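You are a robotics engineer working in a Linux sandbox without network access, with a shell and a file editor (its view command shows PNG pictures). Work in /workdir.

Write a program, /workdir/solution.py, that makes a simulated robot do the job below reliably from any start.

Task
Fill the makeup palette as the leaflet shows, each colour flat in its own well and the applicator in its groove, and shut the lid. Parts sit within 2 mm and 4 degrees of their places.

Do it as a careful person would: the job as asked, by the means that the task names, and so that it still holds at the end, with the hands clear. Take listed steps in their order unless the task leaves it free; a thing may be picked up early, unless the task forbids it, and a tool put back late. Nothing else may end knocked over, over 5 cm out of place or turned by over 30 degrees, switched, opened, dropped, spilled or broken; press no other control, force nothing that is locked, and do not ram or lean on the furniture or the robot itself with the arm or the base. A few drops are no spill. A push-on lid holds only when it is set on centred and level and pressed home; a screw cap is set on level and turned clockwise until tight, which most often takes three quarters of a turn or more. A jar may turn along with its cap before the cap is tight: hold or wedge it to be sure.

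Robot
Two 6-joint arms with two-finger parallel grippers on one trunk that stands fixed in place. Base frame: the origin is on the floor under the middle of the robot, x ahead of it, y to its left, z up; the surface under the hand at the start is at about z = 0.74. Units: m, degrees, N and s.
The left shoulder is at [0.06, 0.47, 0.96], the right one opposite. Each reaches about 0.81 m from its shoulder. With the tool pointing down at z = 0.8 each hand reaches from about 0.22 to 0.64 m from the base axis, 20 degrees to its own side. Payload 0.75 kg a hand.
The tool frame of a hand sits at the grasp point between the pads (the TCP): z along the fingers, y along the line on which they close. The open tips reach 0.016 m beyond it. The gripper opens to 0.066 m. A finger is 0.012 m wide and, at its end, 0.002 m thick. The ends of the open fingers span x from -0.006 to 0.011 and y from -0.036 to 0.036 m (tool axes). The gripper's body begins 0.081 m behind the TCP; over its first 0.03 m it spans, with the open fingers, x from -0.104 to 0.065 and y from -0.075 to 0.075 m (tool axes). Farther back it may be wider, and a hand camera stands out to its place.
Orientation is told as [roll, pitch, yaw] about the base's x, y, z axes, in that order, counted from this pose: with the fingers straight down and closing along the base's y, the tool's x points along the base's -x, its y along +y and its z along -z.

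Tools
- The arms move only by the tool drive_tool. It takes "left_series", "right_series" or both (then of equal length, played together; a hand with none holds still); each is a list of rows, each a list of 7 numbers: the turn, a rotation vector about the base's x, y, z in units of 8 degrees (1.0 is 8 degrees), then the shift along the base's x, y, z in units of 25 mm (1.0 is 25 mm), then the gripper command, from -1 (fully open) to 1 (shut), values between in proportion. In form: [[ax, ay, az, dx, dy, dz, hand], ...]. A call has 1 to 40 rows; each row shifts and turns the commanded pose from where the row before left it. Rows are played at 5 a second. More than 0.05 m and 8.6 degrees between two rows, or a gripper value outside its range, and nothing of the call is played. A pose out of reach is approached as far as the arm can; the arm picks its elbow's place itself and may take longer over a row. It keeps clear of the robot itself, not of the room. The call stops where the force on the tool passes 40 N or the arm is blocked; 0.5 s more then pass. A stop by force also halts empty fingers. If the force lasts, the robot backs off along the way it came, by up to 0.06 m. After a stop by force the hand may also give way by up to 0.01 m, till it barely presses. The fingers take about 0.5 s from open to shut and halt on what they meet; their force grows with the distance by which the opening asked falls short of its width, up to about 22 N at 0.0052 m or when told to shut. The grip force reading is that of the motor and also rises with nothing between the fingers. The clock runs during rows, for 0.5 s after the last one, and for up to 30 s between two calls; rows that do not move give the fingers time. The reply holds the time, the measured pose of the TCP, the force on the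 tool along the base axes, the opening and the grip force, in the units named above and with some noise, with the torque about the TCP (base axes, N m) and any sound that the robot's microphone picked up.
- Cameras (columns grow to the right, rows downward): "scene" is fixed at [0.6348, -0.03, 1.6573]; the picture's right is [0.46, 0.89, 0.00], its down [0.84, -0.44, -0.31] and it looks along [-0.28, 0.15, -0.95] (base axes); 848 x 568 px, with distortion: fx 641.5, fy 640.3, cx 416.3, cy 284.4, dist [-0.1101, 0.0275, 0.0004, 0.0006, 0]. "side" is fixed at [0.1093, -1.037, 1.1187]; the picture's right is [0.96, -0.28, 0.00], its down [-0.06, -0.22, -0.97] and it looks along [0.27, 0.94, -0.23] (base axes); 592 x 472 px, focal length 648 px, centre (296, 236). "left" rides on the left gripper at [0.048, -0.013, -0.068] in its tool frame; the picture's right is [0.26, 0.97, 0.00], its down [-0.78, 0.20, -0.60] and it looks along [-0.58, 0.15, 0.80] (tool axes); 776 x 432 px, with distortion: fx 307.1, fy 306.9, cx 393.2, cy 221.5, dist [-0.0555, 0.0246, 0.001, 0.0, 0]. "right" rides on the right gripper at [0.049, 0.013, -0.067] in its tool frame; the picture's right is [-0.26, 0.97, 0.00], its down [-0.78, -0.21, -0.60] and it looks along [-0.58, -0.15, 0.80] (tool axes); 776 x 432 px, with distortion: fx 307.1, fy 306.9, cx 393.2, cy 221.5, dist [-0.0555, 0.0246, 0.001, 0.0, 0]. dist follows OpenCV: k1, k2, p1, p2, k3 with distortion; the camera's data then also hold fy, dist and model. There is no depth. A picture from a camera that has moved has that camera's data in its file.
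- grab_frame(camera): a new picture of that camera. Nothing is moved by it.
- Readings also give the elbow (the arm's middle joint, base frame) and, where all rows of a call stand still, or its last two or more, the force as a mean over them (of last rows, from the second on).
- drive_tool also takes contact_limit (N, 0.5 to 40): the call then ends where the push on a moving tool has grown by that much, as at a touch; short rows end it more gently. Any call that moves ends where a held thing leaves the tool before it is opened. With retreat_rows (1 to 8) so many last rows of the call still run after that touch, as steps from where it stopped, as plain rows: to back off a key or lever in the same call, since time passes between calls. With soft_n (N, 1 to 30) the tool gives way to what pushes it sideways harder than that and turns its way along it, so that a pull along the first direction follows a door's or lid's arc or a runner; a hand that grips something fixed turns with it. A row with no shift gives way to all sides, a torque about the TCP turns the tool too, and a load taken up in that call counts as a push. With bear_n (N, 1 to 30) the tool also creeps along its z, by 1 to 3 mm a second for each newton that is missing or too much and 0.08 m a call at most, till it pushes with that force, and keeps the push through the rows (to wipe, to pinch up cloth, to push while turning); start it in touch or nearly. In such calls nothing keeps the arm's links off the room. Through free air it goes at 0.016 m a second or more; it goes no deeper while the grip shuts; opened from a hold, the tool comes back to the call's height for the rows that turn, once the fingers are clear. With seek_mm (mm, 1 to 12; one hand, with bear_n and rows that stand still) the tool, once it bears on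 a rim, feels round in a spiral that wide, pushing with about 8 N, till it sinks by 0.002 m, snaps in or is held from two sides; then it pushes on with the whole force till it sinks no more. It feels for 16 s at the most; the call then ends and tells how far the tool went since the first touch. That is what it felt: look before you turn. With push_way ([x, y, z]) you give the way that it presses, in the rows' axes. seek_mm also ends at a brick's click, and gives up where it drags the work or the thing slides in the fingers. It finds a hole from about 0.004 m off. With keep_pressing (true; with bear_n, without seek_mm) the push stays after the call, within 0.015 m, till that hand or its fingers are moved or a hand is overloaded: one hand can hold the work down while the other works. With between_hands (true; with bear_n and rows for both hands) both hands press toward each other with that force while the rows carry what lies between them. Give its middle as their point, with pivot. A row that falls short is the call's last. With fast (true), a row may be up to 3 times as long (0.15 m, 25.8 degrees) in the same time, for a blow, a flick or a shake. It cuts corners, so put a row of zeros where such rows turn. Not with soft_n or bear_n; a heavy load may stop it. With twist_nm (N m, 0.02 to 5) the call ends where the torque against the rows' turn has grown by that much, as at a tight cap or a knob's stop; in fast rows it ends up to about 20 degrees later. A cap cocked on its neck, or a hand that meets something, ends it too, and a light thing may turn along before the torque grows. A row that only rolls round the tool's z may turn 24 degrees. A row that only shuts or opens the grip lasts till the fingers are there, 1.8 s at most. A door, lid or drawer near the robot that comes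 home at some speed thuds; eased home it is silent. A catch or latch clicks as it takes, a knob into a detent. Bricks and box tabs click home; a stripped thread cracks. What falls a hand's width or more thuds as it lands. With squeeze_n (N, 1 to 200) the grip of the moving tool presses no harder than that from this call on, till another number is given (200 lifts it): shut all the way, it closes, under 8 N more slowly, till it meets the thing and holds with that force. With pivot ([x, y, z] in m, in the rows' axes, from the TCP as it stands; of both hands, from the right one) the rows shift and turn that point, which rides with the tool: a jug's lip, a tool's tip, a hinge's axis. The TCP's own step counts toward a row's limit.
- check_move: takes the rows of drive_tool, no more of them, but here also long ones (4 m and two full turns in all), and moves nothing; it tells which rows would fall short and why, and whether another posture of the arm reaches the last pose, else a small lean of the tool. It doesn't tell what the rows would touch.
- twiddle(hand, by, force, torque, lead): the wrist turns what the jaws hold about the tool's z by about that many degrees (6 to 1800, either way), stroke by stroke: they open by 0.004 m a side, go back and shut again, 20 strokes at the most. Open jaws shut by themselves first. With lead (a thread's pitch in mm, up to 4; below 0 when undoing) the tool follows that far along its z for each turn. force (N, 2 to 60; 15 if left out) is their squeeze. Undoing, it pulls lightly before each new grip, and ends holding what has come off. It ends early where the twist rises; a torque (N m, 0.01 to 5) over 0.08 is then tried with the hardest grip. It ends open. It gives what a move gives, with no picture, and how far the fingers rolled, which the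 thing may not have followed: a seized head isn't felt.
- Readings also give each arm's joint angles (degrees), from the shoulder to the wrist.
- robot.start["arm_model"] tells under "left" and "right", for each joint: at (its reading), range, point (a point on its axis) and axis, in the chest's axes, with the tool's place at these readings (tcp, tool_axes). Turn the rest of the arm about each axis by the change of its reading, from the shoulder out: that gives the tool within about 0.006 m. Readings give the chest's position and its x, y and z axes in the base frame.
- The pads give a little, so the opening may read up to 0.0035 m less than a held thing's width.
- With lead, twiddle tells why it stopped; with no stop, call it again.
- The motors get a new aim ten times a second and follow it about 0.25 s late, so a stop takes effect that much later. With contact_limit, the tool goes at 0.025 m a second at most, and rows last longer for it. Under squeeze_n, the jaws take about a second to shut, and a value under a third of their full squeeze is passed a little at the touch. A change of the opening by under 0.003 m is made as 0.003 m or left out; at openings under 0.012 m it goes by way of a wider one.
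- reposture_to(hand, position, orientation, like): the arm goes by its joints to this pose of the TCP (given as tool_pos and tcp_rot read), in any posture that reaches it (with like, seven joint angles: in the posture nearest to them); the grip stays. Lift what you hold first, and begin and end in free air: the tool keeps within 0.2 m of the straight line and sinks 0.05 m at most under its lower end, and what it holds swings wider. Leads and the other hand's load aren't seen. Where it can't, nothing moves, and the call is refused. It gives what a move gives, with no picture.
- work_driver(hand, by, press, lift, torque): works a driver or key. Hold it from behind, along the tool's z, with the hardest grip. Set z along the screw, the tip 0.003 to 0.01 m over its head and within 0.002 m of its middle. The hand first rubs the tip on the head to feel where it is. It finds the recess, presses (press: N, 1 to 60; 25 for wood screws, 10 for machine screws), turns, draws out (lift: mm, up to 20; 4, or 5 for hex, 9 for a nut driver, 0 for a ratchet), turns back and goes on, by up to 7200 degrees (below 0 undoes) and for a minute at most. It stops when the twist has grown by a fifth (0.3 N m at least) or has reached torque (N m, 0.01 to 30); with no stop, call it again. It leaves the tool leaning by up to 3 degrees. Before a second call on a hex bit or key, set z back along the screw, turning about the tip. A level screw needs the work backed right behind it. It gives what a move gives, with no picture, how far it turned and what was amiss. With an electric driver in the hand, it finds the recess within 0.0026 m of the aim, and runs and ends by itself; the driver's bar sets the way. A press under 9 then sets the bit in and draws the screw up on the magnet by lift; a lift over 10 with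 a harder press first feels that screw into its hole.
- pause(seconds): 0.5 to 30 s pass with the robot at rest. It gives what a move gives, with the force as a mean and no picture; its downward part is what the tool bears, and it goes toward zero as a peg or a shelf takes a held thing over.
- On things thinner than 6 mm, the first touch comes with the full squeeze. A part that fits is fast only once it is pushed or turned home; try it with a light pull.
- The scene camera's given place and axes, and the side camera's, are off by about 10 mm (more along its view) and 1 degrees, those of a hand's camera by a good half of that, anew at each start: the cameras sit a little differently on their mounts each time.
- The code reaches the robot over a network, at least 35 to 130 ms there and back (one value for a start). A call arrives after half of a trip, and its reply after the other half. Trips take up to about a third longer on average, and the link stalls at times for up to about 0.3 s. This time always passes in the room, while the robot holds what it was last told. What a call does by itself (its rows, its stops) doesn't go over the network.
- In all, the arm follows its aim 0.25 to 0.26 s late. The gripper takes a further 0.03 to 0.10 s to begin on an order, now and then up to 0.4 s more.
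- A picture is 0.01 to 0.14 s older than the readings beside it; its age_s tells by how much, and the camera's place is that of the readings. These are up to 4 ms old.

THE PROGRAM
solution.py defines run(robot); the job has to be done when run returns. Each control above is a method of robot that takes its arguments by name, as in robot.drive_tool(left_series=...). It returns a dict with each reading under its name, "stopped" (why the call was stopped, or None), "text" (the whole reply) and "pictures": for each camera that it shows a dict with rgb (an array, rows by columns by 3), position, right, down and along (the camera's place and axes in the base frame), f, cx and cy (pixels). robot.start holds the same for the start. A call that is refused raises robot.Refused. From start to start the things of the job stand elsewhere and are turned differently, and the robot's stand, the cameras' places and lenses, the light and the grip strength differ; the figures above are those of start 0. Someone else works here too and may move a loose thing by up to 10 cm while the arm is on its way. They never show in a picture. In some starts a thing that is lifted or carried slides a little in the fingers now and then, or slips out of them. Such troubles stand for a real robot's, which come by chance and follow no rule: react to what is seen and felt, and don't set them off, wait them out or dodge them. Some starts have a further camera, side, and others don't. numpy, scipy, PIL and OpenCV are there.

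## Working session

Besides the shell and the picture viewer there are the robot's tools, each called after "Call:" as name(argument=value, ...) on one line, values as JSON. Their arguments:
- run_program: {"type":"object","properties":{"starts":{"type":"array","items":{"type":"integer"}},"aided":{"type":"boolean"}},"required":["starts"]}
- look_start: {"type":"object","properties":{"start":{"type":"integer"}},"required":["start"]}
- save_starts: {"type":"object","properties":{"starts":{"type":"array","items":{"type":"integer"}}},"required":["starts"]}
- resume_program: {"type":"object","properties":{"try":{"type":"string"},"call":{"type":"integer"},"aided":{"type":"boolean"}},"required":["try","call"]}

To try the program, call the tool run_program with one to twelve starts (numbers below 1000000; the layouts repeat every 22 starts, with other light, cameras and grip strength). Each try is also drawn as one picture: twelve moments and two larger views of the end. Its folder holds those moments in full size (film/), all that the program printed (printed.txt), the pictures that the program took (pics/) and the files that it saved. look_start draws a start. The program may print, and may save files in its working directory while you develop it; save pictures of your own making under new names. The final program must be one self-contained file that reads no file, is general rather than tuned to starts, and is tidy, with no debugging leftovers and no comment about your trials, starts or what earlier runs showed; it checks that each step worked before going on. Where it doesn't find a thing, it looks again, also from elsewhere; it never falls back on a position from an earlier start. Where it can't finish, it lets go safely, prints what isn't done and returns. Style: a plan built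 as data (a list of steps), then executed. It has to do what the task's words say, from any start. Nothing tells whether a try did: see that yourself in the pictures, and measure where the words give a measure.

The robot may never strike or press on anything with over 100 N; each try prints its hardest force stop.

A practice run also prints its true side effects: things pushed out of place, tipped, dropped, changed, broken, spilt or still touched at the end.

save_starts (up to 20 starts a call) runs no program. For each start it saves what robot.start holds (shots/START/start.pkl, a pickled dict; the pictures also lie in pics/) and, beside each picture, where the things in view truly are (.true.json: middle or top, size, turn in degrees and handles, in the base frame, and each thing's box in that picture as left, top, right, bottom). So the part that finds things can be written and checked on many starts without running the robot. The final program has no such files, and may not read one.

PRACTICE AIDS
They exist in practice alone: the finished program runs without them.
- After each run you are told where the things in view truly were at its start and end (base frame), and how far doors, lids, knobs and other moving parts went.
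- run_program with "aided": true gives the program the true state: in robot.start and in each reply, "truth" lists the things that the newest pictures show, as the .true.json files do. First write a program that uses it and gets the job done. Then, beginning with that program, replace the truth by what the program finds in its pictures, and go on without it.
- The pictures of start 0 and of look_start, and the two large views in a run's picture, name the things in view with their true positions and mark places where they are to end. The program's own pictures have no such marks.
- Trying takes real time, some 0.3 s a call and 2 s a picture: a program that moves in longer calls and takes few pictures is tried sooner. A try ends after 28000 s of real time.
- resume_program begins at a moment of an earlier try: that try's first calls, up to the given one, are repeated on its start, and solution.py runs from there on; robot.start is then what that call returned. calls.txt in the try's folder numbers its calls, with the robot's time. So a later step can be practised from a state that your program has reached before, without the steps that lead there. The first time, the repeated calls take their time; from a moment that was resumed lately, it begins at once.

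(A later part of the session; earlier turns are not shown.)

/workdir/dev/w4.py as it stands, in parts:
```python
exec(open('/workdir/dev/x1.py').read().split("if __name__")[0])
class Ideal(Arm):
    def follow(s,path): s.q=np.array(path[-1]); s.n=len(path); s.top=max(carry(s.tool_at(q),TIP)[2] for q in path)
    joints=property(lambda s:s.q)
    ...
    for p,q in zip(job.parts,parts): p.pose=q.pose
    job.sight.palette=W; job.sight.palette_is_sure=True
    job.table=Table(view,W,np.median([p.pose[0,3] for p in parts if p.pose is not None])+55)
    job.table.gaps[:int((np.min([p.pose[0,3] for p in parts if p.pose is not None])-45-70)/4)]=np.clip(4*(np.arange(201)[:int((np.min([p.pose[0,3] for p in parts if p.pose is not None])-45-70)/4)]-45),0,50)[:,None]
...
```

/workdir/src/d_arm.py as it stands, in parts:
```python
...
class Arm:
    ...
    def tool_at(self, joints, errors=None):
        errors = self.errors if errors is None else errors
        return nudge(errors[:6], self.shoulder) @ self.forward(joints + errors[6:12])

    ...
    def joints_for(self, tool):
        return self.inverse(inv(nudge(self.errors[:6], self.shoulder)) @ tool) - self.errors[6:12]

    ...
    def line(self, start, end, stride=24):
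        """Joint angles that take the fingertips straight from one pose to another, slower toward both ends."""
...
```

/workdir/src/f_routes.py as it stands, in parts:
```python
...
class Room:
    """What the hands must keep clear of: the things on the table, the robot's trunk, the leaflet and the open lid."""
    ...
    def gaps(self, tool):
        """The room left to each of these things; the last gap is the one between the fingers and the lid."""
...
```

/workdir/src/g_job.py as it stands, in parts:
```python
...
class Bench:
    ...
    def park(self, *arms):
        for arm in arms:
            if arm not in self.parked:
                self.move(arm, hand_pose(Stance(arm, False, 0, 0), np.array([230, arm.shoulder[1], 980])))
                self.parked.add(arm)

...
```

```bash
cd /workdir; python3 - <<'E'
s=open('dev/w4.py').read()
s=s.replace("    job.sight.palette=W; job.sight.palette_is_sure=True\n","    job.park(*job.arms); job.sight.palette=W; job.sight.palette_is_sure=True\n")
s=s.replace("class Ideal(Arm):",'''_route=Room.route
def route(self,arm,goal,load):
    try: return _route(self,arm,goal,load)
    except Mishap:
        print('  FAIL',arm.name,arm.joints,arm.joints_for(goal),self.gaps(arm.tool),self.gaps(goal))
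        if os.environ.get('V'):
            for q in arm.line(arm.tool,goal): print('     ',q,self.gaps(arm.tool_at(q)))
        raise
Room.route=route
class Ideal(Arm):''')
open('dev/w4.py','w').write(s)
E
V=1 python3 dev/w4.py 1 6 11 15
```

```text
  FAIL left [  66.22   51.35   65.47  -27.76   51.46 -108.5 ] [ -0.   -34.04 133.05  -0.    80.99  -0.  ] [ 57.63  30.86 301.95 205.18 189.33] [286.5   45.1  479.45 552.66 575.23]
      [  66.21   51.25   65.63  -27.77   51.46 -108.27] [ 57.82  30.74 302.24 205.54 189.5 ]
      [  66.2    50.93   66.1   -27.8    51.44 -107.6 ] [ 58.4   30.38 303.11 206.64 190.04]
      [  66.17   50.4    66.88  -27.83   51.42 -106.49] [ 59.35  29.81 304.56 207.54 190.97]
      [  66.12   49.68   67.95  -27.87   51.4  -104.96] [ 60.69  29.1  306.59 208.72 192.36]
      [  66.06   48.77   69.28  -27.91   51.39 -103.02] [ 62.42  28.32 309.2  210.44 194.29]
      [  65.98   47.68   70.86  -27.93   51.39 -100.69] [ 64.54  27.57 312.37 212.86 196.84]
      [ 65.88  46.42  72.66 -27.92  51.4  -98.  ] [ 67.04  26.95 316.09 216.14 200.12]
      [ 65.75  45.    74.65 -27.87  51.44 -94.98] [ 69.93  24.44 318.88 219.69 203.58]
      [ 65.59  43.44  76.8  -27.78  51.51 -91.66] [ 73.22  21.85 321.04 222.13 206.12]
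      [ 65.4   41.74  79.1  -27.62  51.6  -88.07] [ 76.9   19.53 323.44 223.66 206.85]
      [ 65.16  39.92  81.53 -27.39  51.73 -84.24] [ 80.97  17.63 326.1  226.13 208.35]
      [ 64.88  37.98  84.05 -27.09  51.89 -80.21] [ 85.43  16.34 329.01 230.04 210.82]
      [ 64.55  35.92  86.65 -26.69  52.08 -76.  ] [ 90.28  15.78 332.19 230.95 214.41]
      [ 64.15  33.76  89.32 -26.21  52.3  -71.66] [ 95.52  16.12 335.65 233.13 219.3 ]
      [ 63.69  31.5   92.03 -25.64  52.55 -67.22] [101.12  17.46 339.4  236.94 225.59]
      [ 63.15  29.14  94.78 -24.97  52.83 -62.7 ] [107.09  19.91 343.46 242.6  233.37]
      [ 62.54  26.68  97.55 -24.22  53.14 -58.14] [113.4   23.52 351.85 250.28 242.67]
      [ 61.83  24.14 100.32 -23.39  53.49 -53.57] [120.05  28.31 356.57 260.07 253.44]
      [ 61.02  21.51 103.08 -22.47  53.87 -49.02] [126.99  34.28 358.67 271.94 265.53]
      [ 60.11  18.8  105.81 -21.49  54.3  -44.53] [134.2   38.15 363.05 283.51 277.59]
      [ 59.09  16.01 108.5  -20.45  54.78 -40.12] [141.66  40.13 368.82 290.68 290.68]
      [ 57.94  13.15 111.14 -19.35  55.32 -35.81] [149.32  41.54 374.94 298.44 304.82]
      [ 56.66  10.23 113.7  -18.22  55.93 -31.65] [157.14  40.52 381.39 308.25 318.82]
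      [ 55.24   7.25 116.17 -17.06  56.62 -27.65] [165.08  40.43 387.97 320.04 333.33]
      [ 53.67   4.23 118.54 -15.88  57.4  -23.84] [173.09  36.81 389.68 333.41 348.85]
      [ 51.95   1.17 120.78 -14.69  58.28 -20.24] [181.12  32.61 392.23 344.63 365.21]
      [ 50.05  -1.89 122.87 -13.51  59.26 -16.87] [189.12  29.28 395.62 347.51 382.24]
      [ 47.99  -4.95 124.81 -12.34  60.34 -13.77] [197.04  26.82 399.82 352.93 399.75]
      [ 45.74  -7.97 126.58 -11.21  61.53 -10.94] [204.84  25.18 404.8  361.01 417.55]
      [ 43.32 -10.93 128.16 -10.1   62.82  -8.4 ] [212.46  24.29 410.49 371.59 435.45]
      [ 40.71 -13.8  129.54  -9.04  64.19  -6.16] [219.86  24.09 411.54 384.36 453.26]
      [ 37.93 -16.54 130.73  -8.03  65.63  -4.24] [227.01  24.47 409.5  398.92 469.52]
      [ 34.98 -19.13 131.72  -7.06  67.12  -2.63] [233.85  25.35 408.34 411.43 480.63]
      [ 31.9  -21.54 132.51  -6.16  68.62  -1.33] [240.18  24.68 408.02 422.92 490.76]
      [ 28.71 -23.74 133.12  -5.3   70.12  -0.34] [246.08  21.17 408.46 435.44 500.66]
      [ 25.45 -25.71 133.56  -4.51  71.59   0.39] [251.68  18.21 409.56 448.59 510.26]
      [ 22.16 -27.43 133.84  -3.78  73.     0.86] [256.96  16.46 416.48 462.02 519.49]
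      [ 18.91 -28.92 133.99  -3.12  74.34   1.11] [261.87  21.44 422.57 475.39 528.27]
      [ 15.75 -30.16 134.03  -2.51  75.57   1.2 ] [266.4   26.28 427.08 488.37 536.52]
      [ 12.75 -31.19 133.98  -1.97  76.69   1.15] [270.51  30.91 446.28 500.69 544.15]
      [  9.96 -32.01 133.88  -1.5   77.69   1.01] [274.19  35.24 468.75 512.09 551.1 ]
      [  7.44 -32.65 133.73  -1.1   78.57   0.83] [277.41  38.29 471.24 522.37 557.29]
      [  5.24 -33.14 133.56  -0.76  79.31   0.62] [280.16  41.73 473.54 531.34 562.64]
      [  3.39 -33.5  133.4   -0.48  79.91   0.42] [282.43  43.09 475.56 538.87 567.1 ]
      [  1.92 -33.75 133.26  -0.27  80.38   0.24] [284.2   43.97 477.21 544.84 570.63]
      [  0.86 -33.91 133.14  -0.12  80.72   0.11] [285.48  44.59 478.44 549.17 573.18]
      [  0.22 -34.01 133.07  -0.03  80.92   0.03] [286.24  44.97 479.2  551.78 574.72]
      [ -0.   -34.04 133.05  -0.    80.99  -0.  ] [286.5   45.1  479.45 552.66 575.23]
1 -50,-63 -29,-74 -27,-21 -46,58 -25,130 -27,18 | r0 r0 (l0 410,40) r0 l0 l0 (l0 370,-40) blue:the left arm has no clear way l0 l0 l0 r0 r0 r0 r5 HOOK right (False, 40, 30) 0 n=0.85 15
  FAIL right [  0.   -34.04 133.05   0.    80.99   0.  ] [  61.97   37.73   91.3   -20.35   28.14 -141.96] [ 286.5    45.1  1757.45  392.71  418.68] [ 64.13  37.87 355.7  178.69 175.36]
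      [  0.19 -34.02 133.08  -0.02  80.92  -0.02] [ 286.25   44.89 1757.24  392.02  418.31]
      [  0.77 -33.97 133.17  -0.09  80.7   -0.1 ] [ 285.51   44.25 1756.62  389.97  417.24]
      [  1.73 -33.89 133.33  -0.2   80.34  -0.23] [ 284.28   43.2  1755.62  386.61  415.47]
      [  3.06 -33.74 133.53  -0.36  79.84  -0.41] [ 282.55   41.75 1754.3   382.03  413.04]
      [  4.74 -33.53 133.77  -0.57  79.19  -0.66] [ 280.35   39.92 1752.74  376.39  409.99]
      [  6.75 -33.23 134.04  -0.84  78.39  -0.99] [ 277.66   36.31 1751.04  369.84  406.39]
      [  9.08 -32.82 134.31  -1.17  77.45  -1.4 ] [ 274.51   34.55 1749.31  362.63  402.31]
      [ 11.67 -32.28 134.58  -1.56  76.35  -1.92] [ 270.89   32.46 1747.7   355.02  397.81]
      [ 14.49 -31.57 134.83  -2.02  75.12  -2.58] [ 266.84   29.49 1746.34  347.34  392.97]
      [ 17.48 -30.69 135.03  -2.56  73.75  -3.4 ] [ 262.36   26.29 1745.39  339.95  387.87]
      [ 20.6  -29.61 135.16  -3.16  72.24  -4.41] [ 257.48   22.71 1745.    333.24  382.34]
      [ 23.8  -28.31 135.21  -3.83  70.62  -5.65] [ 252.23   19.32 1745.33  327.04  375.63]
      [ 27.   -26.81 135.15  -4.58  68.89  -7.15] [ 246.63   16.21 1746.5   318.08  366.4 ]
      [ 30.17 -25.09 134.98  -5.39  67.08  -8.92] [ 240.72   14.91 1748.64  309.73  353.91]
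      [ 33.26 -23.16 134.67  -6.28  65.19 -11.  ] [ 234.54   12.91 1751.84  303.42  340.79]
      [ 36.23 -21.05 134.23  -7.23  63.26 -13.39] [ 228.13   11.54 1755.06  299.6   327.71]
      [ 39.05 -18.78 133.64  -8.24  61.31 -16.1 ] [ 221.55   10.96 1750.86  298.56  314.91]
      [ 41.71 -16.37 132.9   -9.3   59.35 -19.12] [ 214.83   11.28 1746.57  291.    302.66]
      [ 44.18 -13.85 132.01 -10.42  57.41 -22.44] [ 208.03   12.65 1743.19  281.2   290.53]
      [ 46.46 -11.24 130.98 -11.58  55.5  -26.06] [ 200.47   15.15 1740.8   273.42  278.97]
      [ 48.55  -8.59 129.82 -12.77  53.62 -29.95] [ 192.55   18.85 1739.44  267.89  268.32]
      [ 50.45  -5.9  128.54 -13.98  51.8  -34.1 ] [ 184.54   21.43 1737.09  264.74  258.81]
      [ 52.17  -3.21 127.14 -15.21  50.04 -38.49] [ 176.48   20.81 1731.16  261.14  250.64]
      [ 53.71  -0.53 125.64 -16.42  48.34 -43.08] [ 168.45   21.49 1725.6   251.99  242.52]
      [ 55.07   2.11 124.05 -17.62  46.69 -47.86] [ 160.49   19.08 1720.41  244.02  235.64]
      [ 56.28   4.71 122.39 -18.78  45.11 -52.81] [ 152.66   13.41 1715.62  238.84  230.51]
      [ 57.33   7.26 120.66 -19.89  43.59 -57.89] [145.02   5.44 899.56 236.49 227.16]
      [ 58.24   9.74 118.89 -20.92  42.12 -63.1 ] [137.6   -0.86 584.23 235.68 224.74]
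      [ 59.02  12.14 117.07 -21.86  40.72 -68.39] [130.45  -5.4  489.07 235.52 222.6 ]
      [ 59.68  14.47 115.22 -22.69  39.37 -73.74] [123.61  -8.12 472.33 233.26 220.69]
      [ 60.23  16.72 113.35 -23.4   38.09 -79.14] [117.09  -9.05 453.18 230.66 218.99]
      [ 60.68  18.88 111.48 -23.97  36.88 -84.55] [110.94  -8.28 436.19 228.79 217.48]
      [ 61.05  20.95 109.6  -24.4   35.73 -89.95] [105.15  -5.94 421.88 225.56 214.82]
      [ 61.34  22.92 107.74 -24.67  34.65 -95.3 ] [ 99.75  -2.22 415.53 220.31 209.38]
      [  61.56   24.8   105.9   -24.79   33.66 -100.57] [ 94.73   0.62 409.36 215.82 204.33]
      [  61.73   26.57  104.1   -24.75   32.74 -105.72] [ 90.11   2.21 405.08 212.02 199.69]
      [  61.85   28.24  102.35  -24.57   31.92 -110.71] [ 85.88   4.77 399.04 206.69 195.49]
      [  61.93   29.79  100.67  -24.27   31.18 -115.51] [ 82.04   8.1  391.27 201.3  191.72]
      [  61.98   31.23   99.08  -23.86   30.53 -120.05] [ 78.59  11.94 385.31 196.59 188.39]
      [  62.01   32.54   97.58  -23.38   29.97 -124.29] [ 75.52  16.09 378.08 192.51 185.48]
      [  62.02   33.72   96.21  -22.85   29.5  -128.18] [ 72.83  20.3  371.86 189.05 182.98]
      [  62.02   34.75   94.97  -22.31   29.1  -131.68] [ 70.5   24.39 367.   186.15 180.88]
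      [  62.01   35.65   93.89  -21.78   28.79 -134.72] [ 68.55  28.17 364.24 183.78 179.14]
      [  62.     36.39   92.98  -21.3    28.54 -137.27] [ 66.95  31.49 361.99 181.9  177.75]
      [  61.99   36.97   92.25  -20.9    28.36 -139.3 ] [ 65.71  34.2  360.26 180.48 176.69]
      [  61.98   37.39   91.73  -20.6    28.24 -140.77] [ 64.83  36.21 359.02 179.48 175.95]
      [  61.97   37.64   91.41  -20.41   28.16 -141.66] [ 64.31  37.45 356.53 178.89 175.51]
      [  61.97   37.73   91.3   -20.35   28.14 -141.96] [ 64.13  37.87 355.7  178.69 175.36]
6 -51,-63 -29,-74 -27,-22 -46,60 -26,67 -27,17 | r0 r0 (l0 350,0) orange:the right arm has no clear way l0 l0 l0 l0 l0 l0 r0 r0 r0 r0 HOOK right (True, 34, 90) 30 n=0.26 10
  FAIL right [61.39 22.18 62.    0.04 96.98 60.99] [  0.   -34.04 133.05   0.    80.99   0.  ] [335.59  51.2 ] [286.5  45.1]
      [61.35 22.   62.3   0.04 96.86 60.95] [335.49  51.12]
      [61.24 21.48 63.17  0.05 96.51 60.84] [335.21  50.88]
      [61.05 20.62 64.59  0.05 95.94 60.65] [334.75  50.48]
      [60.78 19.46 66.5   0.06 95.17 60.39] [334.1   49.92]
      [60.43 18.02 68.83  0.08 94.26 60.05] [333.28  49.2 ]
      [59.99 16.34 71.52  0.09 93.22 59.62] [332.3   48.34]
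      [59.46 14.45 74.5   0.1  92.1  59.1 ] [331.15  47.34]
      [58.84 12.39 77.71  0.12 90.93 58.49] [329.85  46.2 ]
      [58.12 10.16 81.08  0.13 89.74 57.77] [328.4   44.93]
      [57.29  7.82 84.57  0.15 88.56 56.95] [326.83  43.54]
      [56.33  5.36 88.13  0.16 87.41 56.01] [325.14  42.04]
      [55.25  2.82 91.71  0.17 86.32 54.94] [323.34  40.44]
      [54.03  0.22 95.28  0.18 85.31 53.73] [321.45  38.75]
      [52.65 -2.43 98.8   0.18 84.39 52.36] [319.48  36.99]
      [ 51.11  -5.1  102.24   0.18  83.58  50.84] [317.45  35.17]
      [ 49.39  -7.78 105.56   0.18  82.88  49.13] [315.37  33.29]
      [ 47.48 -10.45 108.76   0.18  82.3   47.23] [313.25  31.39]
      [ 45.36 -13.08 111.79   0.17  81.85  45.13] [311.12  29.46]
      [ 43.02 -15.65 114.64   0.16  81.52  42.81] [308.99  27.53]
      [ 40.46 -18.13 117.29   0.14  81.3   40.28] [306.87  25.6 ]
      [ 37.69 -20.49 119.73   0.13  81.18  37.52] [304.79  23.71]
      [ 34.7  -22.7  121.94   0.11  81.13  34.55] [302.75  21.85]
      [ 31.52 -24.75 123.92   0.09  81.15  31.39] [300.77  20.05]
      [ 28.19 -26.59 125.67   0.08  81.2   28.08] [298.86  18.32]
      [ 24.76 -28.22 127.19   0.06  81.27  24.67] [297.05  16.67]
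      [ 21.29 -29.62 128.49   0.04  81.33  21.21] [295.35  15.12]
      [ 17.85 -30.79 129.58   0.03  81.38  17.78] [293.76  13.68]
      [ 14.52 -31.73 130.48   0.02  81.39  14.47] [292.3   12.35]
      [ 11.4  -32.47 131.2    0.01  81.37  11.36] [290.99  18.44]
      [  8.54 -33.02 131.78   0.01  81.32   8.52] [289.83  26.91]
      [  6.03 -33.41 132.21   0.    81.25   6.01] [288.83  34.18]
      [  3.9  -33.69 132.54   0.    81.18   3.89] [288.    40.21]
      [  2.22 -33.86 132.78   0.    81.1    2.21] [287.35  44.95]
      [  0.99 -33.97 132.93   0.    81.04   0.99] [286.88  45.44]
      [  0.25 -34.02 133.02   0.    81.     0.25] [286.59  45.19]
      [  0.   -34.04 133.05   0.    80.99   0.  ] [286.5  45.1]Traceback (most recent call last):
  File "/workdir/dev/w4.py", line 18, in <module>
    job.park(*job.arms); job.sight.palette=W; job.sight.palette_is_sure=True
    ~~~~~~~~^^^^^^^^^^^
  File "/workdir/src/g_job.py", line 29, in park
    self.move(arm, hand_pose(Stance(arm, False, 0, 0), np.array([230, arm.shoulder[1], 980])))
    ~~~~~~~~~^^^^^^^^^^^^^^^^^^^^^^^^^^^^^^^^^^^^^^^^^^^^^^^^^^^^^^^^^^^^^^^^^^^^^^^^^^^^^^^^^
  File "/workdir/src/g_job.py", line 24, in move
    arm.follow(self.room.route(arm, goal, [carry(self.load.held, self.load.part.hull())] if self.load else []))
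               ~~~~~~~~~~~~~~~^^^^^^^^^^^^^^^^^^^^^^^^^^^^^^^^^^^^^^^^^^^^^^^^^^^^^^^^^^^^^^^^^^^^^^^^^^^^^^^^
  File "/workdir/dev/w4.py", line 4, in route
    try: return _route(self,arm,goal,load)
                ~~~~~~^^^^^^^^^^^^^^^^^^^^
  File "/workdir/src/f_routes.py", line 91, in route
    raise Mishap(f"the {arm.name} arm has no clear way")
Mishap: the right arm has no clear way
```

```bash
cd /workdir; ls; wc -l src/*.py dev/*.py; cat src/a_geometry.py src/b_things.py
```

```text
dev
pics
runs
shots
solution.py
src
start0
tmp
    90 src/a_geometry.py
    81 src/b_things.py
   341 src/c_vision.py
   194 src/d_arm.py
   216 src/e_sight.py
   112 src/f_routes.py
   521 src/g_job.py
    34 dev/base.py
    24 dev/colstat.py
    29 dev/e1.py
    42 dev/e10.py
    18 dev/e2.py
    35 dev/e3.py
    51 dev/e4.py
    18 dev/e5.py
    33 dev/e6.py
    33 dev/e7.py
     8 dev/e8.py
    15 dev/e9.py
    35 dev/geo.py
    17 dev/harvest.py
    37 dev/hook.py
    28 dev/kin.py
    25 dev/lib.py
    15 dev/mont.py
    18 dev/ov.py
    34 dev/replay.py
    65 dev/t1.py
    44 dev/t2.py
    29 dev/t3.py
     8 dev/t4.py
    56 dev/t5.py
    19 dev/t6.py
    32 dev/t7.py
    24 dev/t8.py
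    15 dev/t9.py
     7 dev/tr.py
    25 dev/u1.py
    15 dev/u2.py
    16 dev/u3.py
    24 dev/u4.py
    17 dev/u5.py
    23 dev/u6.py
    47 dev/u7.py
    13 dev/u8.py
    11 dev/u9.py
    37 dev/v0.py
    21 dev/w1.py
    16 dev/w2.py
    11 dev/w3.py
    48 dev/w4.py
    24 dev/x1.py
  2751 total
"""Fills the makeup palette as its leaflet shows and shuts the lid.

Lengths are in millimetres and angles in degrees; poses are 4 x 4 matrices.
"""
import copy
from collections import namedtuple
from contextlib import suppress
from functools import partial
from itertools import product

import cv2
import numpy as np
from numpy.linalg import inv, norm
from scipy.spatial.transform import Rotation


# ---------------------------------------------------------------- poses

UP = np.array([0, 0, 1.0])


def pose(position=(0, 0, 0), rotation=np.eye(3)):
    matrix = np.eye(4)
    matrix[:3, :3], matrix[:3, 3] = rotation, position
    return matrix


def rot_z(angle):
    c, s = np.cos(np.radians(angle)), np.sin(np.radians(angle))
    return np.array([[c, -s, 0], [s, c, 0], [0, 0, 1]])


def rot_y(angle):
    c, s = np.cos(np.radians(angle)), np.sin(np.radians(angle))
    return np.array([[c, 0, s], [0, 1, 0], [-s, 0, c]])


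def turned(vector):
    return Rotation.from_rotvec(vector, degrees=True).as_matrix()


def turn_of(rotation):
    return Rotation.from_matrix(rotation).as_rotvec(degrees=True)


def carry(frame, points):
    return np.asarray(points, float) @ frame[:3, :3].T + frame[:3, 3]


def nudge(step, pivot=(0, 0, 0)):
    """The motion that shifts by step[:3] and turns by step[3:] about the pivot."""
    rotation = turned(step[3:])
    return pose(np.asarray(step[:3]) + pivot - rotation @ pivot, rotation)


def step_of(motion):
    return np.r_[motion[:3, 3], turn_of(motion[:3, :3])]


def yaw_of(frame):
    return np.degrees(np.arctan2(frame[1, 0], frame[0, 0]))


def lean_of(frame):
    return np.degrees(np.arccos(np.clip(frame[2, 2], -1, 1)))


def levelled(frame, height):
    return pose((*frame[:2, 3], height), rot_z(yaw_of(frame)))


def apart(one, other):
    return norm((one - other)[:2, 3])


def wrap(angle, period=360):
    return (angle + period / 2) % period - period / 2


def grid(*axes):
    return np.stack(np.meshgrid(*axes, indexing="ij"), -1).reshape(-1, len(axes)).astype(float)


def unit(vectors):
    return vectors / np.maximum(np.linalg.norm(vectors, axis=-1, keepdims=True), 1e-9)


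def jacobian(function, at):
    value = function(at)
    return np.stack([(function(at + step) - value) / 0.01 for step in 0.01 * np.eye(len(at))], 1)


# ---------------------------------------------------------------- the things of the job
# The palette's frame lies in the middle of its top face: x to the right, y toward the hinge.
# A part's frame lies in the middle of its top face, x along its longer side.

TABLE, WORK_MIDDLE = 740.0, (470.0, 0.0)
PALETTE_HALF, PALETTE_HEIGHT, PALETTE_COLOUR = (94.7, 70.9), 14.0, (204, 172, 159)
HINGE_X, HINGE_Y, LID_RISE, LID_LENGTH, LID_OPEN = 57.0, 72.0, 5.0, 146.0, 113.0
PART_HEIGHT, RIM_WIDTH, WELL_DEPTH, WELL_PLAY = 8.0, 0.7, 5.0, 0.65
RAIL_LEVEL = TABLE + 24

ROUND, OBLONG, STICK = (13.0, 13.0), (22.0, 13.0), (50.0, 4.0)

# The leaflet, in its order: name, half sizes, middle of the well, colour in white light.
LEAFLET = [
    ("white", ROUND, (-68, 44), (255, 255, 255)),
    ("yellow", ROUND, (-32, 44), (250, 212, 62)),
    ("orange", ROUND, (4, 44), (199, 107, 47)),
    ("red", ROUND, (-68, 8), (168, 58, 53)),
    ("purple", ROUND, (-32, 8), (107, 66, 140)),
    ("blue", ROUND, (4, 8), (55, 91, 164)),
    ("green", ROUND, (-68, -28), (73, 153, 83)),
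    ("brown", ROUND, (-32, -28), (82, 58, 43)),
    ("black", ROUND, (4, -28), (51, 51, 51)),
    ("highlighter", OBLONG, (58, 44), (255, 245, 205)),
    ("blusher", OBLONG, (58, 8), (255, 168, 203)),
    ("bronzer", OBLONG, (58, -28), (165, 108, 67)),
    ("applicator", STICK, (0, -56.5), (50, 50, 50)),
]


class Part:
    def __init__(self, name, half, well, colour):
        self.name, self.half, self.colour = name, half, np.array(colour, float)
        self.well = pose((*well, 0))
        self.seat = pose((*well, PART_HEIGHT - WELL_DEPTH))
        self.pose = None        # where it was last seen, in the base frame
        self.seated = None      # its pose in the palette's frame, once it lies in its well
        self.tried, self.not_at = [], []    # the stances in which it was reached for; places that proved empty

    def outline(self, grow=0.0, spacing=2.5):
        return outline(np.add(self.half, grow), self.half == ROUND, spacing)

    def hull(self, grow=0.0):
        rim = self.outline(grow)[0]
        return np.vstack([rim + (0, 0, grow), rim - (0, 0, PART_HEIGHT + grow)])

    def twin(self, frame, yaw):
        """Of the poses in which the part looks the same, the one nearest to this yaw."""
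        turn = yaw - yaw_of(frame)
        return frame @ pose(rotation=rot_z(turn if self.half == ROUND else 180 * round(turn / 180)))

    def width_across(self, frame, heading):
        return 2 * self.half[int(abs(wrap(heading - yaw_of(frame), 180)) < 45)]


def outline(half, is_round=False, spacing=2.5, corner=2.0):
    """Points round a circle or a rectangle, and their outward normals."""
    if is_round:
        angles = np.linspace(0, 2 * np.pi, int(2 * np.pi * half[0] / spacing), endpoint=False)
        normals = np.c_[np.cos(angles), np.sin(angles), 0 * angles]
        return normals * half[0], normals
    points, normals = [], []
    for quarter in range(4):
        out, along = rot_z(90 * quarter).T[:2]
        span = half[1 - quarter % 2] - corner
        steps = np.linspace(-span, span, int(2 * span / spacing) + 2)
        points.append(out * half[quarter % 2] + np.outer(steps, along))
        normals.append(np.tile(out, (len(steps), 1)))
    return np.vstack(points), np.vstack(normals)


def off_palette(palette, points):
    """How far the points lie outside the palette, seen from above."""
    return (abs(carry(inv(palette), points))[..., :2] - PALETTE_HALF).max(-1)


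def lid_frame(palette, angle):
    """The frame at the lid's hinged edge: the lid runs along -y and its outer face looks along z."""
    return palette @ pose((0, HINGE_Y, 0), turned((-angle, 0, 0))) @ pose((0, 0, LID_RISE))
```

```bash
cd /workdir; cat src/f_routes.py
```

```text
# ---------------------------------------------------------------- grasps and routes

GRIP_DEPTH = 3.5
TRAVEL_LEVEL = RAIL_LEVEL + 22
TILTS = (10, 18, 26, 34, 40)
HEADINGS = {ROUND: np.arange(0, 360, 10), OBLONG: np.arange(0, 360, 90), STICK: np.arange(0, 360, 180)}

Stance = namedtuple("Stance", "arm camera_on_top tilt heading")
Grasp = namedtuple("Grasp", "strain take give target")


def grip_point(stance):
    """The place near the fingertips' lowest corner that takes hold, in the tool frame."""
    return TIP + (-4.3 if stance.camera_on_top else 4.3, 0, 0)


def hand_pose(stance, place):
    """The tool pose whose fingers lean by the tilt toward the heading, close level and have their grip at place."""
    rotation = rot_z(stance.heading) @ rot_y(-stance.tilt) @ POINTING_DOWN @ rot_z(180 * stance.camera_on_top)
    return pose(place - rotation @ grip_point(stance), rotation)


def stances(arms, headings, tilts=TILTS):
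    return [Stance(*choice) for choice in product(arms, (True, False), tilts, headings)]


def box_points(*ranges):
    points = grid(*(np.linspace(low, high, int((high - low) / 16) + 2) for low, high in ranges))
    return points[np.isclose(points[..., None], ranges).any((1, 2))]


HAND_POINTS = np.vstack([box_points((-28, 28), (-75, 75), (-100, -76)), box_points((-35, 35), (-35, 35), (-240, -100)),
                         box_points((-112, -55), (-23, 23), (-150, -103)), box_points((44, 66), (-26, 26), (-88, -66)),
                         box_points((-33, 33), (-55, 55), (-76, -45))])
FINGER_POINTS = np.vstack([grid((-1.5, 9), (-25, 0, 25), [15.5]), grid((-11, 14), (-35, 0, 35), [-12])])


class Room:
    """What the hands must keep clear of: the things on the table, the robot's trunk, the leaflet and the open lid."""

    def __init__(self, table=None, palette=None):
        self.table = table
        self.from_lid = None if palette is None else inv(lid_frame(palette, LID_OPEN))

    def gaps(self, tool):
        """The room left to each of these things; the last gap is the one between the fingers and the lid."""
        hand = carry(tool, HAND_POINTS)
        points = np.vstack([hand, carry(tool, FINGER_POINTS)])
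        gaps = [hand[:, 2].min() - RAIL_LEVEL + 10, (hand[:, 0] + np.maximum(abs(hand[:, 1]) - 400, 0)).min() - 165]
        if self.table is not None:
            gaps.append(self.table.before_leaflet(points))
        if self.from_lid is not None:
            beyond = abs(carry(self.from_lid, points) + (0, LID_LENGTH / 2, 0)) - (PALETTE_HALF[0], LID_LENGTH / 2, 4)
            gaps += map(np.min, np.split(norm(np.maximum(beyond, 0), axis=1), [len(hand)]))
        return np.array(gaps)

    def strain(self, stance, place, heights=(0, 30)):
        """How awkward it is to stand so at these heights over the place; infinite where it can't be done."""
        total = ((stance.tilt + (-28 if stance.camera_on_top else 28)) / 22) ** 2
        for height in heights:
            tool = hand_pose(stance, place + height * UP)
            joints = stance.arm.joints_for(tool)
            margins = np.minimum(joints - JOINT_LOW, JOINT_HIGH - joints)
            gap = self.gaps(tool).min() if margins.min() > 1.5 else 0
            if gap < 6:
                return np.inf
            total += (np.square(np.maximum(15 - margins, 0) / 12).sum() + (max(28 - gap, 0) / 10) ** 2) / len(heights)
        return total

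    def is_easy(self, arms, part, frame):
        return any(self.strain(stance, frame[:3, 3]) < 5 for stance in stances(arms, yaw_of(frame) + HEADINGS[part.half]))

    def route(self, arm, goal, load):
        """Joint angles along a clear way to the goal, kept as low as the fingers and the load's points allow."""
        ends, hanging = (arm.tool, goal), np.vstack([FINGER_POINTS, *load])
        needed = np.minimum(18, np.minimum(*map(self.gaps, ends)) - 3)
        detours = sorted(grid((0, 40, 110, 180), (0, 50, 110, 180), (0, 1)), key=lambda detour: detour @ (1.5, 1, 1))
        for rise, retreat, homeward in detours:
            vias = []
            for end in ends:
                back = (arm.shoulder - end[:3, 3] if homeward else -end[:3, 2]) * (1, 1, 0)
                vias.append(pose(retreat * unit(back) + max(TRAVEL_LEVEL + rise - carry(end, TIP)[2], 0) * UP) @ end)
            floor = min(carry(via, hanging)[:, 2].min() for via in vias)
            across = [arm.tool_at(joints) for joints in arm.line(*vias)]
            across = [pose(max(floor - carry(tool, hanging)[:, 2].min(), 0) * UP) @ tool for tool in across]
            path = [*arm.line(ends[0], vias[0]), *map(arm.joints_for, across), *arm.line(vias[1], goal)]
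            if arm.can_follow(path) and all(np.all(self.gaps(arm.tool_at(joints)) >= needed) for joints in path):
                return path
        raise Mishap(f"the {arm.name} arm has no clear way")

    def best_grasp(self, arms, part, source, target):
        """The least awkward stances for taking the part at the source pose and setting it down at the target pose."""
        headings, best = HEADINGS[part.half], Grasp(np.inf, None, None, target)
        for arm, camera_on_top, tilt in product(arms, (True, False), TILTS):
            options, costs, joints = [], [], []
            for frame in (source, target):
                options.append([Stance(arm, camera_on_top, tilt, yaw_of(frame) + heading) for heading in headings])
                costs.append(np.array([self.strain(stance, frame[:3, 3]) for stance in options[-1]]))
                joints.append(np.array([arm.joints_for(hand_pose(stance, frame[:3, 3])) for stance in options[-1]]))
            for tried in part.tried:
                if tried[:2] == (arm, camera_on_top):
                    costs[0] += 0.8 * (abs(wrap(yaw_of(source) + headings - tried.heading)) < 35) + 0.3 * (tilt == tried.tilt)
            swing = abs(joints[0][:, None] - joints[1]).max(2) / 90
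            total = (costs[0] + abs(joints[0] - arm.joints).max(1) / 400)[:, None] + 1.5 * costs[1] + swing ** 2
            if part.half != ROUND:
                total[(headings[:, None] - headings) % 180 != 0] = np.inf
            i, j = np.unravel_index(total.argmin(), total.shape)
            if total[i, j] < best.strain:
                best = Grasp(total[i, j], options[0][i], options[1][j], target)
        return best
```

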